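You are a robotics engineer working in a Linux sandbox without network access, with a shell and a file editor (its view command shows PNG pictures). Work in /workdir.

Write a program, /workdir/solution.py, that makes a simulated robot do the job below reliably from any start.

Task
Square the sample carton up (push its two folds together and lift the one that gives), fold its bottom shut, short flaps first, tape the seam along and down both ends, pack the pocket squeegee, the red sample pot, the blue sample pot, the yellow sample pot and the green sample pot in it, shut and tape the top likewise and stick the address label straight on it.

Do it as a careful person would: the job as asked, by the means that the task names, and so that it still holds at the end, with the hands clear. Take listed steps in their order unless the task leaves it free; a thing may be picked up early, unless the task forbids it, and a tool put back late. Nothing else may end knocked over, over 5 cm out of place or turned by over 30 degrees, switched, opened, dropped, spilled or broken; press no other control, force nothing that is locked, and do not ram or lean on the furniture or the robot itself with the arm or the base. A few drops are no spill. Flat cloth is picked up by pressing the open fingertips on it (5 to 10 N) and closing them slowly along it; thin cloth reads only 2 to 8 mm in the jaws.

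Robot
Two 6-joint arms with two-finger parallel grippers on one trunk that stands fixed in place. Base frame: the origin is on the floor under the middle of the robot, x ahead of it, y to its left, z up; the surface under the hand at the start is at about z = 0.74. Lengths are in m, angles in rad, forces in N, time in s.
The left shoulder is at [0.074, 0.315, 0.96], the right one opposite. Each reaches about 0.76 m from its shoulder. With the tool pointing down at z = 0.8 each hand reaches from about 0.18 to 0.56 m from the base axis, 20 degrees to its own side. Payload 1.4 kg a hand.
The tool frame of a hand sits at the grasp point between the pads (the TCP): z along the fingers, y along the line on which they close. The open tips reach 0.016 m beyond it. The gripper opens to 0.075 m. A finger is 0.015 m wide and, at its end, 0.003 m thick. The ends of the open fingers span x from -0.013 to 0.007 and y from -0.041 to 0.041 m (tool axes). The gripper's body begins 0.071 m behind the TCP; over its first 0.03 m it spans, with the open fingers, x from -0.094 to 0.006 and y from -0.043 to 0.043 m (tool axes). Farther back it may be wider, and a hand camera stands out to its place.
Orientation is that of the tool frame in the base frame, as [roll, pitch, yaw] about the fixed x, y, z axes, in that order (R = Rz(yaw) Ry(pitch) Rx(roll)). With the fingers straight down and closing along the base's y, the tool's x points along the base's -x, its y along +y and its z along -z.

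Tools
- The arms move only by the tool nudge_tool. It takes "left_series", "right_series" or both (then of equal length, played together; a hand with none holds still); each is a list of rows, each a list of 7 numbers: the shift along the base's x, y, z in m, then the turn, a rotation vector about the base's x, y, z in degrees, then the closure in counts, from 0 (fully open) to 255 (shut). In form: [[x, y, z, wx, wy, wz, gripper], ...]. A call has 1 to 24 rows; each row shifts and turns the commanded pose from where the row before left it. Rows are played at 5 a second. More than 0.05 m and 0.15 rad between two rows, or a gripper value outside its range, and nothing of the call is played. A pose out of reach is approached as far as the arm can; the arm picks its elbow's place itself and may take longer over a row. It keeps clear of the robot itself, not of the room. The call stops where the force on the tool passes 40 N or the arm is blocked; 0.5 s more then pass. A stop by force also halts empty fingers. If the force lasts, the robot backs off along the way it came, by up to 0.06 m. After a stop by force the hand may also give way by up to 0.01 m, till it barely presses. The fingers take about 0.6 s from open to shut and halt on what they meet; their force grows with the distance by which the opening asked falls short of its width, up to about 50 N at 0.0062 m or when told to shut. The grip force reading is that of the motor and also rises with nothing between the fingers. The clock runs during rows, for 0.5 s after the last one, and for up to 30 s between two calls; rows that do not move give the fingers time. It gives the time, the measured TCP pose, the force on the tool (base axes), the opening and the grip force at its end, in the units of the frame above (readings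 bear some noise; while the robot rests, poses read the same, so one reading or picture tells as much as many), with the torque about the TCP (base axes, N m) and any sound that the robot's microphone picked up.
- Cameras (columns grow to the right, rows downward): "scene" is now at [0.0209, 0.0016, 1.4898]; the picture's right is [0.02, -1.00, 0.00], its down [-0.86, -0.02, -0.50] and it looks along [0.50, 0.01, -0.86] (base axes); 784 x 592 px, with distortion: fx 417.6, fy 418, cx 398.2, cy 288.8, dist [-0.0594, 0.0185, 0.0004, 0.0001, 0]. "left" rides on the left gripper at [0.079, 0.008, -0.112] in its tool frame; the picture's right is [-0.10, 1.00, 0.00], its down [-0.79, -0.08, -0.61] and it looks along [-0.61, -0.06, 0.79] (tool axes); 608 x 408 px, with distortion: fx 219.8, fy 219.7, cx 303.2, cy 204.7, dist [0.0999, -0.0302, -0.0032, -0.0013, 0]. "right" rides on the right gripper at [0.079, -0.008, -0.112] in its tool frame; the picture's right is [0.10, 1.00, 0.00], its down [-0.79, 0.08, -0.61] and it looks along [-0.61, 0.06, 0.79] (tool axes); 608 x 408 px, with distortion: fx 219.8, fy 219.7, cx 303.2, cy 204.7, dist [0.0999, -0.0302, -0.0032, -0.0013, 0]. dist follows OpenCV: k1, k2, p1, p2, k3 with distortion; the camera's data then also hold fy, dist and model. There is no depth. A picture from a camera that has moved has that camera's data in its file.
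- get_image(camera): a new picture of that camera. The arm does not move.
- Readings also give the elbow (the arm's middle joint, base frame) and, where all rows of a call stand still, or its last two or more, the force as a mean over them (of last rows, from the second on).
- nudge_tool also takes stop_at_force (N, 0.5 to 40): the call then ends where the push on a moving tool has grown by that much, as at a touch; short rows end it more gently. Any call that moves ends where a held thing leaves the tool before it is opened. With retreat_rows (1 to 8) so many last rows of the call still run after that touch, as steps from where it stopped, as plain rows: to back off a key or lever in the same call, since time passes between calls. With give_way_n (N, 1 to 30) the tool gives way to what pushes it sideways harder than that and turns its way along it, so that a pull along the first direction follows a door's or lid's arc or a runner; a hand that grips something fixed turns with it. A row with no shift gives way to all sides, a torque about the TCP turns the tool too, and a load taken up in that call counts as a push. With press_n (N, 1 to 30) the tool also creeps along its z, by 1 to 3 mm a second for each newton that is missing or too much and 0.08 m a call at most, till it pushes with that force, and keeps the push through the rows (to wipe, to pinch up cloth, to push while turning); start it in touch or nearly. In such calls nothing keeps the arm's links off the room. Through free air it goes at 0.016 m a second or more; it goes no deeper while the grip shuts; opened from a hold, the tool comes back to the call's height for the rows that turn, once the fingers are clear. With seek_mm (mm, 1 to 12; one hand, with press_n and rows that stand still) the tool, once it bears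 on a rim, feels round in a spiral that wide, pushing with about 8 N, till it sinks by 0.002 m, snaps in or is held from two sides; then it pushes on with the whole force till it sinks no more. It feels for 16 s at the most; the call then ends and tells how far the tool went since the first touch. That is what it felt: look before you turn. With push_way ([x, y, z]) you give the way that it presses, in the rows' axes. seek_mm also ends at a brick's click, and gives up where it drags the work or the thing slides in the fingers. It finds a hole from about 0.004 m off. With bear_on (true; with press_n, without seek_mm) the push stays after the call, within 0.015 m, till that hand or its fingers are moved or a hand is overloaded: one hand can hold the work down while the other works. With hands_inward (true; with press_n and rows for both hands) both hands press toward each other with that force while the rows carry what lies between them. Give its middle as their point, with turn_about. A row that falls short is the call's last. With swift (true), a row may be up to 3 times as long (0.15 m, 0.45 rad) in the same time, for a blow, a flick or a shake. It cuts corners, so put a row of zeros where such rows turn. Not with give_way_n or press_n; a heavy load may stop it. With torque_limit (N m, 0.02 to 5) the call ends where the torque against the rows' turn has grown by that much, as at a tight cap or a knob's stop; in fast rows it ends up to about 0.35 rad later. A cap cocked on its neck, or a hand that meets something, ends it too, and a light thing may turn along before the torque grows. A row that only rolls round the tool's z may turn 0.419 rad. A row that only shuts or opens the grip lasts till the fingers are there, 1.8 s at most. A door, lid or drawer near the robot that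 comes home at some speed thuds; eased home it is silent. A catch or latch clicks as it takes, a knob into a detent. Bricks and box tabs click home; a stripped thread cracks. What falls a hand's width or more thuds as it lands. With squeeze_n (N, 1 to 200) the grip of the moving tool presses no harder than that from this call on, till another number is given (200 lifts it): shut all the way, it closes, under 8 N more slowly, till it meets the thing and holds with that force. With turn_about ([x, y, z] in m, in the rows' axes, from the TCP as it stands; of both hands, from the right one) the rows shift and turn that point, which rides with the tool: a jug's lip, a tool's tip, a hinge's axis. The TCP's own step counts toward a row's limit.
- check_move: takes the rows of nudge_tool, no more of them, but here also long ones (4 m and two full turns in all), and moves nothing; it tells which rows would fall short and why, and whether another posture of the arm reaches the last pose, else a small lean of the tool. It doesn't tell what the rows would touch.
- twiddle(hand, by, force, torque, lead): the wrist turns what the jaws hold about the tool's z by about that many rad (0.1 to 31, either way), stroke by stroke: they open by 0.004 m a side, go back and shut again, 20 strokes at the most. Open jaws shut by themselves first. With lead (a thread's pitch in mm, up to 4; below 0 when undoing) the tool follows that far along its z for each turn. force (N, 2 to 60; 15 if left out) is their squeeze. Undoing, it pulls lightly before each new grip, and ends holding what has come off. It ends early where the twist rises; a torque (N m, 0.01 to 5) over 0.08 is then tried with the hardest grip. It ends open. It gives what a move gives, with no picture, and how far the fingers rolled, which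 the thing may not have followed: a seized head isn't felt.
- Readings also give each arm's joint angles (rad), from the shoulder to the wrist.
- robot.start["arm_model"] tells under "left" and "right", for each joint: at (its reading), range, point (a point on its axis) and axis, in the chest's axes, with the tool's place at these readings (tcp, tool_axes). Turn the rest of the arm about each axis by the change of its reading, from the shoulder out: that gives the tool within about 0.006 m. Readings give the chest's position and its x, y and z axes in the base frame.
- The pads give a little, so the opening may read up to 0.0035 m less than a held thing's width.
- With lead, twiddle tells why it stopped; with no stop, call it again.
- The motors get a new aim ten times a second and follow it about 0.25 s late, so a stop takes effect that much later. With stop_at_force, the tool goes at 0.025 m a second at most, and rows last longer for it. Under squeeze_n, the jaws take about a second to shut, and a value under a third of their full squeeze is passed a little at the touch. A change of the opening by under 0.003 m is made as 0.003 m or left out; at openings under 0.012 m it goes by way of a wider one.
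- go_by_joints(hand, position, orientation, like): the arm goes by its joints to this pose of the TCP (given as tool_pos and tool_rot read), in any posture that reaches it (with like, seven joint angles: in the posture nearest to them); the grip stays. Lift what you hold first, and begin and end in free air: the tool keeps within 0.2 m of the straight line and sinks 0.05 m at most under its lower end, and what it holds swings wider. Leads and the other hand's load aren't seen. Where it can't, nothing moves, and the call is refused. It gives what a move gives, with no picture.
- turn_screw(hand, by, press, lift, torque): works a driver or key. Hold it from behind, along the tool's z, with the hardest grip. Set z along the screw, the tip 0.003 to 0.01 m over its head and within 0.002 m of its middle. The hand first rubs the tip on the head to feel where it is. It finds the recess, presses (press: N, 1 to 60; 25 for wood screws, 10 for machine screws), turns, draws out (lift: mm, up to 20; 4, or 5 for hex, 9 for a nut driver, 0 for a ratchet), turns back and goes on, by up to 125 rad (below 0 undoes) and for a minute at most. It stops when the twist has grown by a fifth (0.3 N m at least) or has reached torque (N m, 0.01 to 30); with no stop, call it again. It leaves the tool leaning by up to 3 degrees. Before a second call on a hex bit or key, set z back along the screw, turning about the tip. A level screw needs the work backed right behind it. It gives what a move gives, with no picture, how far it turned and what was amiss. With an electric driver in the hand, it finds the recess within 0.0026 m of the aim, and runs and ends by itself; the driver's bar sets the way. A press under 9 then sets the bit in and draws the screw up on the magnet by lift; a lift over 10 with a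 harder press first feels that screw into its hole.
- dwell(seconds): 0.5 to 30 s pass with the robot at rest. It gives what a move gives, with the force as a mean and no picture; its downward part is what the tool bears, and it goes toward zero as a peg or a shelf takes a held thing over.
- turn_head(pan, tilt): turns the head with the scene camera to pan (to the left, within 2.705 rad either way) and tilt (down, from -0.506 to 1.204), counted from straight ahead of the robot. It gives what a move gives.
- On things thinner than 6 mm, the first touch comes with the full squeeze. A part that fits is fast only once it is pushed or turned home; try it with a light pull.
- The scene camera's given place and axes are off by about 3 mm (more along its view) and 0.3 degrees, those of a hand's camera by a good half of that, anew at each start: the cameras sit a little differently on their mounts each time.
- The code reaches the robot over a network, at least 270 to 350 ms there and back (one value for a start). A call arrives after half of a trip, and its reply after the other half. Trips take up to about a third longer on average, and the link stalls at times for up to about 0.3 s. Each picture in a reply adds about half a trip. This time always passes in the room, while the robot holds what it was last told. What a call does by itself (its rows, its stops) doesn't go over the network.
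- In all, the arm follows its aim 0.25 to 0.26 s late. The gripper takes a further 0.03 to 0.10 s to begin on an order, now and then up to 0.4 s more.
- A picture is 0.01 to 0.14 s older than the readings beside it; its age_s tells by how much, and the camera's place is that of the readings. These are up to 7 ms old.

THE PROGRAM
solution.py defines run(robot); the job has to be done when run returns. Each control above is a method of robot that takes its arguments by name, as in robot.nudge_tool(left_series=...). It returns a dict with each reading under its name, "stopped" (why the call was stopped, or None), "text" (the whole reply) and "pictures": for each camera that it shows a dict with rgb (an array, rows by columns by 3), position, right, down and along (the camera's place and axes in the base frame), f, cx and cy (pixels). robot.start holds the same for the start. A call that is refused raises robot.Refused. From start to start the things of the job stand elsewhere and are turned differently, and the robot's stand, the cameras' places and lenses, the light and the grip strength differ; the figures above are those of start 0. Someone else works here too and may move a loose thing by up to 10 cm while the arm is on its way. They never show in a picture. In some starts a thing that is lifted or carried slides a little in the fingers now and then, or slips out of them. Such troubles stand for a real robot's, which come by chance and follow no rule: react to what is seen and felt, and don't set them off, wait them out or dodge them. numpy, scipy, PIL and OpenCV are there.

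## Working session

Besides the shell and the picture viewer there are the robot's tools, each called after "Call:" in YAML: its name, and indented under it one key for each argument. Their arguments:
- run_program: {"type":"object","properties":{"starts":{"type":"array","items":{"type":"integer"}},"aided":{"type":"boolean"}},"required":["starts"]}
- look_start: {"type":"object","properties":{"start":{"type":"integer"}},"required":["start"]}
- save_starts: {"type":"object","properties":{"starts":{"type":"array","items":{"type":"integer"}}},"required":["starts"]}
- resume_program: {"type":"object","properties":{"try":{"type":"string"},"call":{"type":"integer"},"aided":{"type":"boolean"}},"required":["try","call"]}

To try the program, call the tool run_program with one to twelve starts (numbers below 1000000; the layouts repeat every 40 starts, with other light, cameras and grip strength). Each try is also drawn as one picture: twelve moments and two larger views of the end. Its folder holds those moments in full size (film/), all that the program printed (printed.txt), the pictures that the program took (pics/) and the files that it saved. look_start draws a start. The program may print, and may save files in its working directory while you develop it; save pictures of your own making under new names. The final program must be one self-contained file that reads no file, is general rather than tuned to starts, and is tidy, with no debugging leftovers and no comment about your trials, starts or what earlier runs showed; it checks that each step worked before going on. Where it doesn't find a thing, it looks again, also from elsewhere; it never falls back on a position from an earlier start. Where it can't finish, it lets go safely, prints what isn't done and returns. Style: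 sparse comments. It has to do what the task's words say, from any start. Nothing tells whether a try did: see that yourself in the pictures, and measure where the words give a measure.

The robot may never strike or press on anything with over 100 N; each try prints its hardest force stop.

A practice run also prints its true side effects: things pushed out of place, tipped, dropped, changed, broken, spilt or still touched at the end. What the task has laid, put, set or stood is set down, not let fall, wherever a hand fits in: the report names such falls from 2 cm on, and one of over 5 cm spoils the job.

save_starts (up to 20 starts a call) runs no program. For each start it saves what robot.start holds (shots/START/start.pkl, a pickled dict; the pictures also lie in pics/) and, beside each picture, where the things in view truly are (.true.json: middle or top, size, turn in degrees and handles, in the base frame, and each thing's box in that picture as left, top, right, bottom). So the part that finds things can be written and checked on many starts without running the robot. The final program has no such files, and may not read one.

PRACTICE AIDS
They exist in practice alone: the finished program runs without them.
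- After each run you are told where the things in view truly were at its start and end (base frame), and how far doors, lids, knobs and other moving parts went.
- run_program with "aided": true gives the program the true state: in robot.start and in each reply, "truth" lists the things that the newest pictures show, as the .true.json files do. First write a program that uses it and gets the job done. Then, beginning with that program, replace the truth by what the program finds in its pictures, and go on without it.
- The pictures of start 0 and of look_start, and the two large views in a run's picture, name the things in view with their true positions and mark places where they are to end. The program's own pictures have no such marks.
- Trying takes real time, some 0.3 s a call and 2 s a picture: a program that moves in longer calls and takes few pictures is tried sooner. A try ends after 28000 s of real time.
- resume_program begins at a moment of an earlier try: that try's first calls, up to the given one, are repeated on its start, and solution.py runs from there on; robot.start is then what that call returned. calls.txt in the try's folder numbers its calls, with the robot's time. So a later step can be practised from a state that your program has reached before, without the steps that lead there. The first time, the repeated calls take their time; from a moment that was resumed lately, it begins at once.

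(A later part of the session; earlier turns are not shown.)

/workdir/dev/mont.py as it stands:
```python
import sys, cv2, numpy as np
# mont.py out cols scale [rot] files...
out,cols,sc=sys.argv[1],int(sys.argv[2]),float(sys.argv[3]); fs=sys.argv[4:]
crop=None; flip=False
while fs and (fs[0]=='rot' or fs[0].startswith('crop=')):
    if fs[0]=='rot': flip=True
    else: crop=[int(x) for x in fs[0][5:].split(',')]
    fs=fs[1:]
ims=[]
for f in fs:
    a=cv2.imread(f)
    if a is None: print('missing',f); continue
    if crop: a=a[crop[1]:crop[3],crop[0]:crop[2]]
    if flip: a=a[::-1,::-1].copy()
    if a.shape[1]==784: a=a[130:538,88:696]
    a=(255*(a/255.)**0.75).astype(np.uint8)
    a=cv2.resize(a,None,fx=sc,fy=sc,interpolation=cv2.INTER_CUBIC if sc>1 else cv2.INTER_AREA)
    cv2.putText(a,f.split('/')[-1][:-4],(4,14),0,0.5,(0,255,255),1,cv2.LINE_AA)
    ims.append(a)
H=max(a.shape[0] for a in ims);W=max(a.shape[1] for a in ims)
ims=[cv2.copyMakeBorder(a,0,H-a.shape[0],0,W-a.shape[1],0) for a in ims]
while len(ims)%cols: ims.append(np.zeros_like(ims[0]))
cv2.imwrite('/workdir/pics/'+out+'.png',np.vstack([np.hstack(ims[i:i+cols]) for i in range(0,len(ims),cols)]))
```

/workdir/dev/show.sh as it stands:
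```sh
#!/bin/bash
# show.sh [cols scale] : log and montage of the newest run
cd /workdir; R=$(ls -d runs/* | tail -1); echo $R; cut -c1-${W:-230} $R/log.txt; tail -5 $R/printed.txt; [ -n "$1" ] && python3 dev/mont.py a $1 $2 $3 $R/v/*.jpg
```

Call:
resume_program:
  try: "030_start16"
  call: 134
  aided: true

```text
start 16: the program ran to its end; ended at 504 s after 94 calls; force stops 0; side effects: parcel left is still touched; parcel gun is still touched; parcel left bottom is still touched; parcel back bottom is still touched; picture: runs/038_start16/film.png
truly, at the start (base frame, m): sample carton middle [0.407, -0.03, 0.742], turned -85.0 degrees; pocket squeegee middle [0.456, 0.258, 0.755], turned 105.0 degrees; sample carton inside top [0.363, -0.034, 0.818], turned -85.0 degrees; red sample pot middle [0.387, 0.2, 0.765], turned 90.0 degrees; blue sample pot middle [0.37, 0.285, 0.765], turned 99.0 degrees; yellow sample pot middle [0.304, 0.183, 0.765], turned 108.0 degrees; green sample pot middle [0.287, 0.268, 0.765], turned 117.0 degrees; address label middle [0.483, -0.394, 0.815], turned -91.0 degrees; sample carton front bottom flap middle [0.319, -0.038, 0.742], turned to 0.0 degrees (shut 90.0, open 0.0); sample carton left bottom flap middle [0.32, -0.007, 0.748], turned to 0.0 degrees (shut 90.0, open 0.0); sample carton back bottom flap middle [0.331, -0.187, 0.751], turned to 0.0 degrees (shut 90.0, open 0.0); goods tray middle [0.379, 0.243, 0.746], turned 102.0 degrees; sample carton left wall middle [0.405, 0.0, 0.748], turned to 2.0 degrees (shut 90.0, open 0.0); sample carton back wall middle [0.419, -0.18, 0.751], turned to 178.0 degrees (shut 90.0, open 0.0); sample carton left top flap middle [0.49, 0.006, 0.748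], turned to 0.0 degrees (shut 90.0, open 0.0); sample carton front top flap middle [0.496, -0.023, 0.742], turned to 0.0 degrees (shut 90.0, open 0.0)
truly, at the end (base frame, m): sample carton middle [0.432, 0.016, 0.918], turned -72.0 degrees; pocket squeegee middle [0.456, 0.258, 0.755], turned 105.0 degrees; red sample pot middle [0.387, 0.2, 0.765], turned 90.0 degrees; blue sample pot middle [0.37, 0.285, 0.765], turned 99.0 degrees; yellow sample pot middle [0.304, 0.183, 0.765], turned 108.0 degrees; green sample pot middle [0.287, 0.268, 0.765], turned 117.0 degrees; address label middle [0.483, -0.394, 0.815], turned -91.0 degrees; red tape gun middle [0.55, -0.218, 1.134], turned 2.0 degrees; sample carton left bottom flap middle [0.483, 0.112, 0.906], turned to 130.2 degrees (shut 90.0, open 0.0); sample carton left wall middle [0.466, 0.137, 0.886], turned to 87.7 degrees (shut 90.0, open 0.0); sample carton front top flap middle [0.398, 0.005, 0.836], turned to 0.9 degrees (shut 90.0, open 0.0); sample carton left top flap middle [0.433, 0.125, 0.808], turned to 1.2 degrees (shut 90.0, open 0.0); sample carton right bottom flap middle [0.54, -0.024, 0.927], turned to 91.3 degrees (shut 90.0, open 0.0); sample carton right wall middle [0.533, -0.066, 0.886], turned to 87.7 degrees (shut 90.0, open 0.0); sample carton right top flap middle [0.499, -0.077, 0.809], turned to 0.1 degrees (shut 90.0, open 0.0); sample carton back bottom flap middle [0.609, 0.068, 0.93], turned to -13.5 degrees (shut 90.0, open 0.0)
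truly, parts that move: sample carton front bottom flap turns from 90 (shut) to 0 (open) degrees: 0 at the start, -15.3 to 6.6 on the way, -15.3 at the end; sample carton left bottom flap turns from 90 (shut) to 0 (open) degrees: 0 at the start, 0 to 150.7 on the way, 130.2 at the end; sample carton back bottom flap turns from 90 (shut) to 0 (open) degrees: 0 at the start, -13.5 to 0 on the way, -13.5 at the end; sample carton left wall turns from 90 (shut) to 0 (open) degrees: 2 at the start, 2 to 93.3 on the way, 87.7 at the end; sample carton back wall turns from 90 (shut) to 0 (open) degrees: 178 at the start, 86.7 to 178 on the way, 92.3 at the end; sample carton left top flap turns from 90 (shut) to 0 (open) degrees: 0 at the start, 0 to 1.3 on the way, 1.2 at the end; sample carton front top flap turns from 90 (shut) to 0 (open) degrees: 0 at the start, -4.6 to 1 on the way, 0.9 at the end; sample carton right bottom flap turns from 90 (shut) to 0 (open) degrees: -0 at the start, -0 to 150.5 on the way, 91.3 at the end
```

```bash
cd /workdir/dev; ./show.sh 3 0.55
```

```text
runs/038_start16
  !! #138 right margin -0.29 at 6/7 j4 [ 0.51  -0.211  0.88 ]
  !! #140 right margin -0.41 at 0/1 j4 [ 0.508 -0.213  1.027]
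  #140 nudge_tool ['right hand out of reach, approached as far as the arm can: row 3 (row 3: joint 4 at its end (1 is at the shoulder); short by 0.009 m and 0.017 rad)']
    bb=0 Fb=0.1 lb=91.3 lw=87.4 rb=91.3 rt=-0 rw=87.4 ('carton', [0.383, -0.138, 0.866], -45.0, 90)
[ 0.44  -0.086  0.913] [ 0.7024 -0.7118  0.    ]
KEEP turned at call 141 t=336.5
#149 t=348.1 long 16 [-2.  10.3 10.8] [-2.3 -2.5 -1. ] | l [474. -26. 968.] lag [ -8.  -3. -11.] [-0.2  2.  -1.1] F [-3.  1. -2.] w 0.0 | r [ 394. -149.  975.] lag [ 1.  1. -1.] [ 0.2 -0.4  0.2] F [-2. -0. -1.] w 0.0
    bb=-0.1 bw=92.6 Fb=1 lb=93.5 lt=1.3 lw=87.4 rb=91.2 rw=87.4 ('carton', [0.395, -0.086, 0.866], -82.0, 90)
#153 t=352.2 long 38 [-2.2  9.7 11.2] [-2.6 -2.5  1.1] | l [460. -34. 941.] lag [ -9.   2. -29.] [ 0.3  4.6 -0.8] F [-0.  0.  2.] w 0.0 | r [ 404. -138.  967.] lag [-3. -4. -4.] [-0.9  0.8 -0.7] F [-2. -0. -2.] w 0.0
    bb=-0.1 bw=92.6 Fb=1.5 lb=93.2 lt=1.3 lw=87.4 rb=91.2 rw=87.4 ('carton', [0.405, -0.082, 0.866], -81.0, 90)
#157 t=356.3 long 62 [-3.5  8.8 11.6] [-1.1 -1.5  3.6] | l [449. -42. 914.] lag [ -9.   5. -41.] [ 0.6  5.6 -0.7] F [0. 0. 2.] w 0.0 | r [ 411. -123.  952.] lag [-8. -4. -7.] [-0.9  2.3 -0.2] F [1. 0. 2.] w 0.0
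    bb=-0.1 bw=92.6 Fb=2.8 Ft=0.9 lb=99.7 lw=87.4 rb=91.2 rw=87.4 ('carton', [0.416, -0.081, 0.866], -79.0, 90)
#162 t=361.8 long 88 [-7.1  7.3 11. ] [ 2.8  5.4 -1.4] | l [461. -44. 908.] lag [  9.   9. -23.] [0.1 1.1 1.2] F [1. 3. 9.] w 0.0 | r [ 426. -117.  942.] lag [ 1. -4.  6.] [-0.4 -0.7 -0.7] F [-2. -4. 12.] w 0.0
    bb=-0.1 bw=91.9 Fb=6.3 Ft=-4.6 lb=100.6 lw=88.1 rb=91.2 rw=88.1 ('carton', [0.427, -0.081, 0.866], -79.0, 90)
#171 t=402.7 free | l [481. -29. 955.] lag [  1.  -2. -63.] [-5.5  7.5 -1.3] F [-1. -0. -2.] w 0.0 | r [ 456. -225. 1019.] lag [-3.  1.  4.] [ 0.2 -1.   0.2] F [-7.  3. -2.] w 0.0
    bb=-0.1 bw=92.6 Fb=1.5 lb=92.6 lt=1.3 lw=87.4 rb=91.2 rw=87.4 ('carton', [0.421, -0.079, 0.866], -77.0, 90)
KEEP long at call 172 t=402.7
    bb=-0.1 bw=92.6 Fb=1.5 lb=92.5 lw=87.4 rb=91.2 rw=87.4 ('carton', [0.422, -0.079, 0.866], -77.0, 90) ('pe gun', [0.395, -0.495, 1.008], 30.0, 2)
[ 0.497 -0.066  0.913] [ 0.2159 -0.9764  0.    ]
#195 t=444.7 held | l [473.  -9. 835.] lag [ -14.   11. -100.] [4.4 4.9 1.2] F [ 2. -2.  2.] w 36.0 | r [ 358. -537. 1001.] lag [  3.  -8. -12.] [ 0.2  1.5 -0.2] F [ 0. -1. -6.] w 21.7
    bw=91.7 Ft=0.5 lb=131.9 lt=1.2 lw=88.3 rb=91.2 rt=0 rw=88.3 ('carton', [0.41, -0.046, 0.866], -71.0, 90) ('pe gun', [0.395, -0.495, 1.008], 30.0, 2)
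[ 0.4835 -0.024   0.913 ] [ 0.3232 -0.9463  0.    ]
KEEP held at call 198 t=453.5
#202 0.121 -0.055 5 True roller [115.  -2. -57.] lag [-6. -2. -2.] F [ 2.  1. -1.] Fl [0. 1. 2.] l [-17.  -5. -84.]
#203 0.121 -0.012 5 True roller [115.  -3. -23.] lag [ -6.  -3. -11.] F [ 4.  0. -7.] Fl [0. 1. 2.] l [-17.  -5. -84.]
#204 0.121 0.018 8 True roller [117.   2.  14.] lag [-4.  2. -4.] F [ 0. -2. -7.] Fl [2. 1. 3.] l [-17.  -5. -84.]
#205 0.097 0.018 12 True roller [98.  0. 16.] lag [ 1.  0. -2.] F [ 1. -2. -6.] Fl [1. 3. 2.] l [-17.  -5. -84.]
#207 0.093 0.012 12 True roller [94. -0. 11.] lag [ 1. -0. -1.] F [-0.  1.  3.] Fl [3. 1. 2.] l [-17.  -5. -84.]
#208 0.025 0.012 15 True roller [ 33. -47. -47.] lag [  8. -47. -59.] F [ 1. -3. -6.] Fl [2. 1. 1.] l [-17.  -5. -84.]
    bw=88.9 Fb=-1 Ft=0.6 lb=132.3 lt=1.2 lw=91.1 rb=131 rw=91.1 ('carton', [0.405, -0.048, 0.866], -74.0, 90) ('pe gun', [0.473, -0.072, 1.015], -104.0, 78)
KEEP half at call 209 t=472.9
  !! #212 left margin -0.38 at 0/2 j4 [0.521 0.07  0.958]
  #212 nudge_tool ["left hand out of reach, approached as far as the arm can: row 4 (row 4: the arm can't take that pose from this posture; short by 0.019 m and 0.14 rad)", 'the left forearm leant on something, up to 5 N']
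  !! #213 left margin -0.33 at 0/1 j4 [0.521 0.07  0.928]
  #213 nudge_tool ["left hand out of reach, approached as far as the arm can: row 3 (row 3: the arm can't take that pose from this posture; short by 0.013 m and 0.035 rad)", 'the left forearm leant on something, up to 6 N']
    bw=86.7 Fb=-8.1 Ft=0.9 lb=136.8 lt=1.2 lw=93.3 rb=133.5 ('carton', [0.436, -0.032, 0.897], -70.0, 104) ('pe gun', [0.495, -0.056, 1.024], -60.0, 92)
  #215 nudge_tool ['the left forearm leant on something, up to 6 N']
  #216 nudge_tool ['right hand out of reach, approached as far as the arm can: row 7 (row 7: the arm would meet the other arm; short by 0.007 m and 0.017 rad)', 'the left forearm leant on something, up to 4 N']
#216 -0.085 0.012 36 False roller [-33. -26. -37.] lag [0. 0. 0.] F [ 5. -0. -4.] Fl [ 2. -1.  4.] l [-49.  37. -63.]
  #217 nudge_tool ['right hand out of reach, approached as far as the arm can: row 5 (row 5: the arm would meet the other arm; short by 0.008 m and 0.017 rad)', 'the left forearm leant on something, up to 5 N']
#217 -0.117 0.006 45 False roller [-44. -18. -20.] lag [0. 0. 0.] F [10. -2. -6.] Fl [-0.  2.  5.] l [-57.  39. -61.]
    bw=93 Fb=-15.3 Ft=0.9 lb=133.6 lt=1.2 lw=87 rb=121.3 rw=87 ('carton', [0.431, -0.001, 0.905], -69.0, 108) ('pe gun', [0.46, 0.055, 1.032], -65.0, 92)
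  #219 nudge_tool ['right hand out of reach, approached as far as the arm can: row 5 (row 5: the arm would meet the other arm; short by 0.006 m and 0.017 rad)', 'the left forearm leant on something, up to 9 N']
#219 -0.121 -0.014 47 False roller [-59.   2.  18.] lag [0. 0. 0.] F [ 4.  3. -2.] Fl [-1.  2.  4.] l [-61.  43. -61.]
  #220 nudge_tool ['right hand out of reach, approached as far as the arm can: row 3 (row 3: the arm would meet the other arm; short by 0.007 m and 0.017 rad)', 'the left forearm leant on something, up to 6 N']
#220 -0.121 -0.058 47 False roller [-62.   5.  32.] lag [0. 0. 0.] F [ 6. -1. -4.] Fl [0. 2. 5.] l [-61.  43. -61.]
    bw=92.7 Ft=0.9 lb=133.5 lt=1.2 lw=87.3 rb=109.3 rt=0.1 rw=87.3 ('carton', [0.435, 0.004, 0.907], -68.0, 109) ('pe gun', [0.453, 0.085, 1.083], -60.0, 99)
KEEP down at call 221 t=491.4
  #222 nudge_tool ['right hand out of reach, approached as far as the arm can: row 3 (row 3: the arm would meet the other arm; short by 0.008 m and 0.017 rad)', 'the left forearm leant on something, up to 5 N']
#222 -0.121 -0.058 42 False roller [-67.   7.  38.] lag [0. 0. 0.] F [ 5. -1. -3.] Fl [-0.  2.  4.] l [-61.  43. -62.]
  #223 nudge_tool ['right hand out of reach, approached as far as the arm can: row 3 (row 3: the arm would meet the other arm; short by 0.006 m and 0.017 rad)', 'the left forearm leant on something, up to 6 N']
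#223 -0.121 -0.058 37 False roller [-73.  10.  41.] lag [0. 0. 0.] F [-1.  4.  1.] Fl [1. 1. 3.] l [-61.  44. -62.]
  #224 nudge_tool ['right hand out of reach, approached as far as the arm can: row 3 (row 3: the arm would meet the other arm; short by 0.005 m and 0.0 rad)', 'the left forearm leant on something, up to 4 N']
#224 -0.121 -0.058 32 False roller [-75.  10.  38.] lag [0. 0. 0.] F [0. 4. 3.] Fl [-0.  1.  5.] l [-61.  44. -62.]
  #225 nudge_tool ['right hand out of reach, approached as far as the arm can: row 3 (row 3: the arm would meet the other arm; short by 0.005 m and 0.017 rad)']
#225 -0.139 0.000 22 False roller [-80.   9.  35.] lag [0. 0. 0.] F [-1.  4.  0.] Fl [-0.  0.  3.] l [-61.  45. -63.]
  #226 nudge_tool ['the left forearm leant on something, up to 4 N']
#226 -0.129 0.060 15 True roller [-135.    5.   54.] lag [-6.  5. -6.] F [ 3.  0. -9.] Fl [1. 0. 4.] l [-61.  45. -63.]
  #227 nudge_tool ['the left forearm leant on something, up to 5 N']
    bb=-13.5 Ft=0.9 lb=130.2 lt=1.2 lw=87.7 rb=91.3 rt=0.1 rw=87.7 ('carton', [0.432, 0.016, 0.918], -72.0, 114) ('pe gun', [0.55, -0.218, 1.134], 2.0, 100)
KEEP taped at call 228 t=503.6
```

View /workdir/pics/a.png

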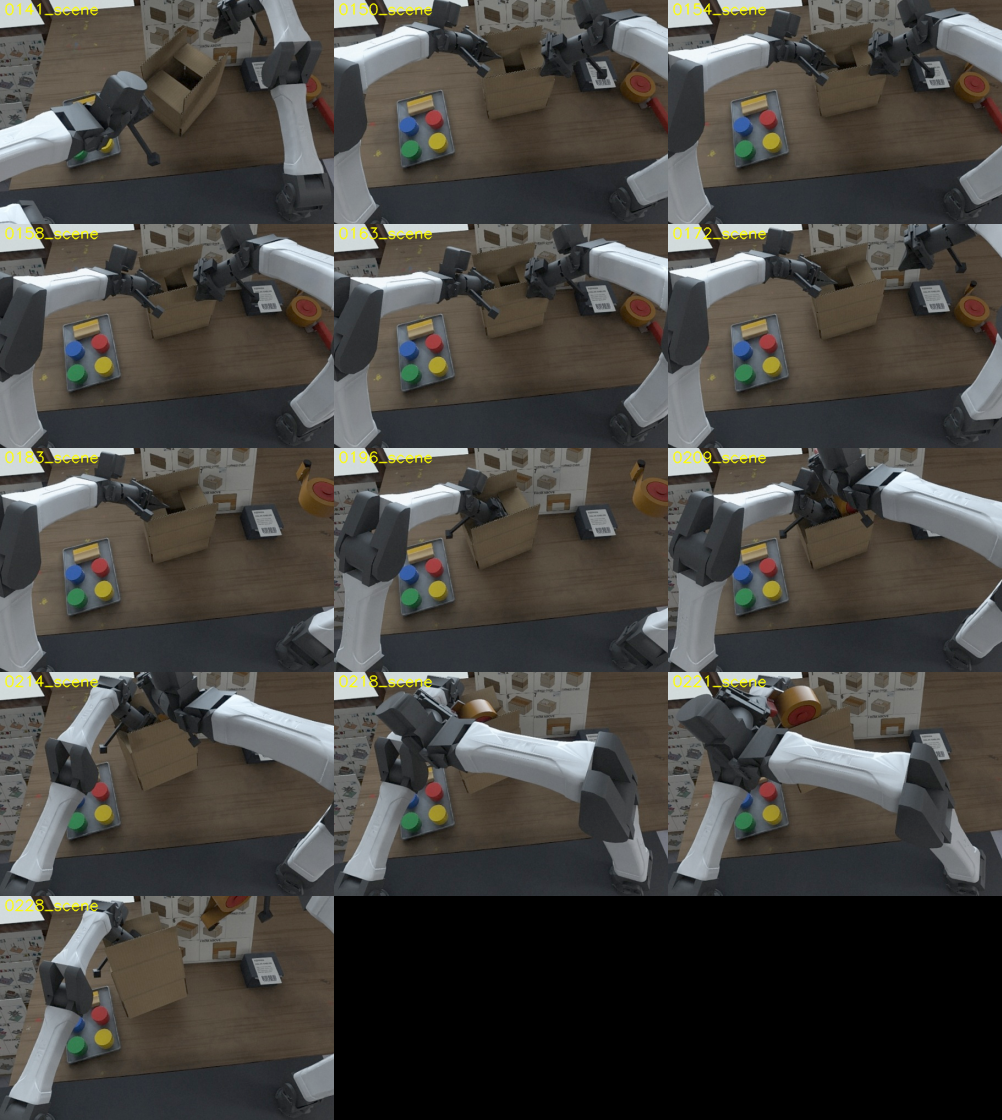

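```bash
cd /workdir/dev; wc -l *.py | tail -60
```

```text
  205 arms.py
   66 cal1.py
   29 cal2.py
   32 cal3.py
   37 cam.py
   56 core0.py
  183 dbg.py
   33 dv.py
   34 e1.py
   34 e10.py
   34 e11.py
   33 e12.py
   38 e13.py
   53 e14.py
   38 e15.py
   27 e16.py
   29 e17.py
   16 e18.py
   48 e19.py
   31 e2.py
   33 e20.py
   21 e21.py
    8 e22.py
   20 e23.py
   12 e3.py
   33 e4.py
   57 e5.py
   26 e6.py
   59 e7.py
   26 e8.py
   37 e9.py
   22 geo.py
   81 gun.py
   99 job.py
   22 k1.py
   18 k2.py
   13 k3.py
    7 k4.py
    9 k5.py
   10 k6.py
   25 k7.py
   98 kin.py
   23 mont.py
  263 see.py
   14 t1.py
   24 t2.py
   15 t3.py
   10 zoom.py
 2141 total
```

```bash
cd /workdir/dev; cat kin.py arms.py
```

```text
import numpy as np
import cv2
from scipy.ndimage import map_coordinates
from scipy.optimize import least_squares
from scipy.spatial.transform import Rotation

PI = np.pi
X, Y, Z = np.eye(3)
SIDE = {'left': 1.0, 'right': -1.0}
DOWN = np.diag([-1.0, 1.0, -1.0])
Q_MIN = np.array([-2.583, -1.536, 0.035, -1.536, 0.035, -2.059])
Q_MAX = np.array([3.019, 2.059, 3.054, 1.536, 3.107, 2.059])
WRIST_TO_TCP = np.array([0.044, 0.0, 0.1663])
SHOULDER_Z = 0.96


def vec(*a):
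    return np.array(a, float)


def unit(v):
    v = np.asarray(v, float)
    return v / (np.linalg.norm(v) + 1e-12)


def rot(axis, deg):
    return Rotation.from_rotvec(unit(axis) * np.radians(deg)).as_matrix()


def expm(w):
    return Rotation.from_rotvec(w).as_matrix()


def logm(R):
    return Rotation.from_matrix(R).as_rotvec()


def frame(z, x):
    """Tool axes with the fingers along z and the camera's side towards x."""
    z = unit(z)
    x = unit(np.asarray(x, float) - z * np.dot(x, z))
    return np.column_stack([x, np.cross(z, x), z])


def _rx(a):
    c, s = np.cos(a), np.sin(a)
    return np.array([[1, 0, 0], [0, c, -s], [0, s, c]])


def _ry(a):
    c, s = np.cos(a), np.sin(a)
    return np.array([[c, 0, s], [0, 1, 0], [-s, 0, c]])


def _rz(a):
    c, s = np.cos(a), np.sin(a)
    return np.array([[c, -s, 0], [s, c, 0], [0, 0, 1]])


def chain(hand, q):
    """TCP, tool axes, and a point and the axis of every joint."""
    s = SIDE[hand]
    p1 = vec(0.06, 0.3 * s, SHOULDER_Z)
    R1 = _rz(-s * q[0])
    p2 = p1 + R1 @ vec(0.02, 0, 0)
    R2 = R1 @ _ry(q[1])
    p3 = p2 + R2 @ vec(0, 0, 0.264)
    R3 = R2 @ _ry(q[2] - PI / 2)
    p4 = p3 + R3 @ vec(0.245, 0, 0.06)
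    R4 = R3 @ _ry(q[3] - PI / 2)
    p5 = p4 + R4 @ vec(0, 0, -0.074)
    R5 = R4 @ _rx(s * (q[4] - PI / 2))
    R = R5 @ _rz(s * q[5]) @ DOWN
    points = np.array([p1, p2, p3, p4, p5, p5])
    axes = np.array([-s * Z, R1[:, 1], R1[:, 1], R1[:, 1], s * R4[:, 0], s * R5[:, 2]])
    return p5 + R @ WRIST_TO_TCP, R, points, axes


def ik(hand, p, R):
    """Joint angles for a pose and their least margin to the limits (below 0: out of reach)."""
    s = SIDE[hand]
    w = p - R @ WRIST_TO_TCP - vec(0.06, 0.3 * s, SHOULDER_Z)
    a1 = np.arctan2(w[1], w[0])
    M = _rz(-a1) @ R @ DOWN
    a5 = -np.arcsin(np.clip(M[1, 2], -1, 1))
    pitch = np.arctan2(M[0, 2], M[2, 2])
    a6 = np.arctan2(M[1, 0], M[1, 1])
    r = np.hypot(w[0], w[1]) - 0.02 + 0.074 * np.sin(pitch)
    h = w[2] + 0.074 * np.cos(pitch)
    upper, fore, bend = 0.264, np.hypot(0.245, 0.06), np.arctan2(0.245, 0.06)
    d = np.hypot(r, h)
    c = np.clip((d * d - upper ** 2 - fore ** 2) / (2 * upper * fore), -1, 1)
    e = np.arccos(c)
    q2 = np.arctan2(r, h) - np.arctan2(fore * np.sin(e), upper + fore * c)
    q3 = e - bend + PI / 2
    q = vec(-s * a1, q2, q3, pitch - q2 - q3 + PI, s * a5 + PI / 2, s * a6)
    margin = min(np.min(q - Q_MIN), np.min(Q_MAX - q), (upper + fore - d) * 10)
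    return q, margin


class Trouble(Exception):
    """A step that could not be done."""


def pressing(pose, force=(0, 0, 0), point=None):
    """A pose together with the force that the hand is to exert there at a point."""
    p, R = pose[:2]
    force = np.asarray(force, float)
    return p, R, np.r_[force, np.cross((p if point is None else point) - p, force)]


def blend(a, b, t):
    return a[0] + t * (b[0] - a[0]), expm(t * logm(b[1] @ a[1].T)) @ a[1], a[2] + t * (b[2] - a[2])


def shifted(pose, d):
    return (pose[0] + d, *pose[1:])


class Calibration:
    """How an arm truly stands: joint zeros, shift and turn of its foot, shift and turn of its camera."""
    SIGMA = np.r_[np.radians([0.6, 0.6, 1.0, 4.0, 3.0, 1.0]), [0.012] * 3, np.radians([0.4, 0.7, 0.3]),
                  [0.0017] * 3, np.radians([0.2] * 3)]

    def __init__(self, hand, x=None):
        self.hand = hand
        self.x = np.zeros(18) if x is None else x
        self.foot = vec(0.06, 0.3 * SIDE[hand], 0.92)
        self.tilt = expm(self.x[9:12])

    def true(self, p, R):
        p, R = chain(self.hand, ik(self.hand, p, R)[0] + self.x[:6])[:2]
        return self.foot + self.tilt @ (p - self.foot) + self.x[6:9], self.tilt @ R

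    def joints(self, p, R):
        q, margin = ik(self.hand, self.foot + self.tilt.T @ (p - self.x[6:9] - self.foot), self.tilt.T @ R)
        q = q - self.x[:6]
        return q, min(np.min(q - Q_MIN), np.min(Q_MAX - q), 1.0 if margin > 0 else q[2] - 0.3)

    def read(self, p, R):
        return chain(self.hand, self.joints(p, R)[0])[:2]

    def camera(self, reading, place, axes):
        p, R = self.true(*reading)
        to_true = R @ reading[1].T
        return p + to_true @ (place - reading[0]) + R @ self.x[12:15], R @ expm(self.x[15:18]) @ R.T @ to_true @ axes


class Body:
    """The two arms and the cameras, in true coordinates. Forces are made by bending the soft joints."""
    STIFFNESS = vec(80, 80, 70, 10, 11, 10)

    def __init__(self, robot):
        self.robot = robot
        self.last = robot.start
        self.cal = {h: Calibration(h) for h in SIDE}
        self.grip = {h: 0.0 for h in SIDE}
        self.load = {h: (0.0, np.zeros(3)) for h in SIDE}
        self.head = np.zeros(6)
        self.sent, self.goal, self.trim = {}, {}, {}
        for h in SIDE:
            self.rebase(h)

    def rebase(self, h):
        self.sent[h], self.goal[h], self.trim[h] = self.reading(h), pressing(self.pose(h)), np.zeros(6)

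    def call(self, name, **args):
        reply = getattr(self.robot, name)(**args)
        if 'left_tool_pos' in reply:
            self.last = reply
        return reply

    def reading(self, h):
        return np.array(self.last[h + '_tool_pos']), Rotation.from_euler('xyz', self.last[h + '_tool_rot']).as_matrix()

    def pose(self, h):
        return self.cal[h].true(*self.reading(h))

    def aim(self, h):
        return self.goal[h][:2]

    def width(self, h):
        return self.last[h + '_gripper_width']

    def force(self, h):
        return np.array(self.last.get(h + '_mean force', self.last[h + '_force']))

    def margin(self, h, pose):
        return self.cal[h].joints(*pose[:2])[1]

    def look(self, camera='scene'):
        view = View(self.call('get_image', camera=camera)['pictures'][camera])
        view.name = camera
        view.given = view.p, view.R
        view.hands = {h: (*self.pose(h), self.width(h)) for h in SIDE}
        if camera == 'scene':
            view.p, view.R = view.p + view.R @ self.head[:3], view.R @ expm(self.head[3:])
        else:
            view.reading = self.reading(camera)
            view.p, view.R = self.cal[camera].camera(view.reading, *view.given)
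        return view

    def command(self, h, pose):
        """The pose to ask for, so that the arm gets to this one under its load and its push."""
        q = self.cal[h].joints(*pose[:2])[0]
        p, R, points, axes = chain(h, q)
        weight, centre = self.load[h]
        force, moment = pose[2][:3] + weight * Z, pose[2][3:] + np.cross(R @ centre, weight * Z)
        q = q + (axes * (np.cross(p - points, force) + moment)).sum(1) / self.STIFFNESS + self.trim[h]
        return chain(h, np.clip(q, Q_MIN + vec(0.06, 0.06, 0.27, 0.06, 0.06, 0.06), Q_MAX - 0.06))[:2]

    def move(self, left=None, right=None, step=0.04, turn=0.12, rest=0, **options):
        """Takes each hand through its poses; lists of equal length are played in step."""
        ways = {h: w if isinstance(w, list) else [w] for h, w in (('left', left), ('right', right)) if w is not None}
        legs = max(len(w) for w in ways.values())
        ways = {h: [self.goal[h]] + [s if len(s) > 2 else pressing(s) for s in w + [w[-1]] * (legs - len(w))]
                for h, w in ways.items()}
        stations = {h: [] for h in ways}
        for i in range(legs):
            n = 1
            for h, w in ways.items():
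                (p0, R0), (p1, R1) = (stations[h] or [self.sent[h]])[-1], self.command(h, w[i + 1])
                n = max(n, int(np.ceil(max(np.linalg.norm(p1 - p0) / step, np.linalg.norm(logm(R1 @ R0.T)) / turn) - 0.01)))
            for h, w in ways.items():
                stations[h] += [self.command(h, blend(w[i], w[i + 1], (k + 1) / n)) for k in range(n)]
        for h, w in ways.items():
            stations[h] += [stations[h][-1]] * rest
            self.goal[h] = w[-1]
        return self.play(stations, **options)

    def play(self, stations, **options):
        total = len(next(iter(stations.values())))
        size = int(np.ceil(total / np.ceil(total / 24)))
        for first in range(0, total, size):
            series = {}
            for h, way in stations.items():
                rows, (p, R) = [], self.sent[h]
                for p1, R1 in way[first:first + size]:
                    d, w = p1 - p, logm(R1 @ R.T)
                    cut = min(1.0, 0.049 / (np.linalg.norm(d) + 1e-9), 0.148 / (np.linalg.norm(w) + 1e-9))
                    rows.append([round(float(v), 6) for v in (*(d * cut), *np.degrees(w * cut), self.grip[h])])
                    p, R = p + d * cut, expm(w * cut) @ R
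                series[h + '_series'] = rows
                self.sent[h] = p, R
            reply = self.call('nudge_tool', **series, **options)
            short = [h for h in stations if reply['stopped'] or f'{h} hand out of reach' in reply['text']]
            for h in short:
                self.rebase(h)
            if short:
                return False
        return True

    def settle(self, *hands, tries=2, within=0.0015):
        """Trims the command until the readings meet the goal; for hands that touch nothing."""
        for _ in range(tries):
            off = {}
            for h in hands:
                (p, R), (p1, R1) = self.aim(h), self.pose(h)
                if np.linalg.norm(p - p1) > within or np.linalg.norm(logm(R @ R1.T)) > 10 * within:
                    error = self.cal[h].joints(p, R)[0] - self.cal[h].joints(p1, R1)[0]
                    self.trim[h] = self.trim[h] + np.clip(error, -0.5 / self.STIFFNESS - 0.01, 0.5 / self.STIFFNESS + 0.01)
                    off[h] = self.goal[h]
            if not off:
                return
            self.move(**off)

    def correct(self, h, limit, yielding):
        """Bends the joints further by what they lag; a yielding hand may lag along its push."""
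        (p, R, push), now = self.goal[h], self.pose(h)
        if yielding and np.linalg.norm(push[:3]) > 0.1:
            n = unit(push[:3])
            lever = np.cross(push[:3], push[3:]) / (push[:3] @ push[:3])
            p = p + n * (n @ (now[0] + now[1] @ R.T @ lever - p - lever))
        q = self.cal[h].joints(p, R)[0]
        trim = self.trim[h] + 0.8 * (q - self.cal[h].joints(*now)[0])
        self.trim[h] = trim * min(1.0, limit / (np.linalg.norm(self.extra(h, trim)) + 1e-9))

    def extra(self, h, trim=None):
        """The force at the TCP that a trim of the joints amounts to."""
        p, _, points, axes = chain(h, self.cal[h].joints(*self.aim(h))[0])
        weight = 1 / np.sqrt(self.STIFFNESS)
        torque = self.STIFFNESS * (self.trim[h] if trim is None else trim)
        return np.linalg.lstsq(np.cross(axes, p - points) * weight[:, None], torque * weight, rcond=None)[0]

    def follow(self, poses, limit=15, yielding=(), **options):
        """Goes through poses (by hand) one at a time and makes up for the lag after each."""
        for pose in poses:
            if not self.move(**pose, **options):
                return False
            for h in pose:
                self.correct(h, limit, h in yielding)
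        return True

    def relax(self, *hands):
        for h in hands:
            self.trim[h] = np.zeros(6)

    def jaws(self, rows=4, left=None, right=None, **options):
        """Sets the openings, in m."""
        hands = {h: w for h, w in (('left', left), ('right', right)) if w is not None}
        for h, w in hands.items():
            self.grip[h] = float(np.clip(round(255 * (1 - w / 0.075)), 0, 255))
        return self.play({h: [self.sent[h]] * rows for h in hands}, **options)
```

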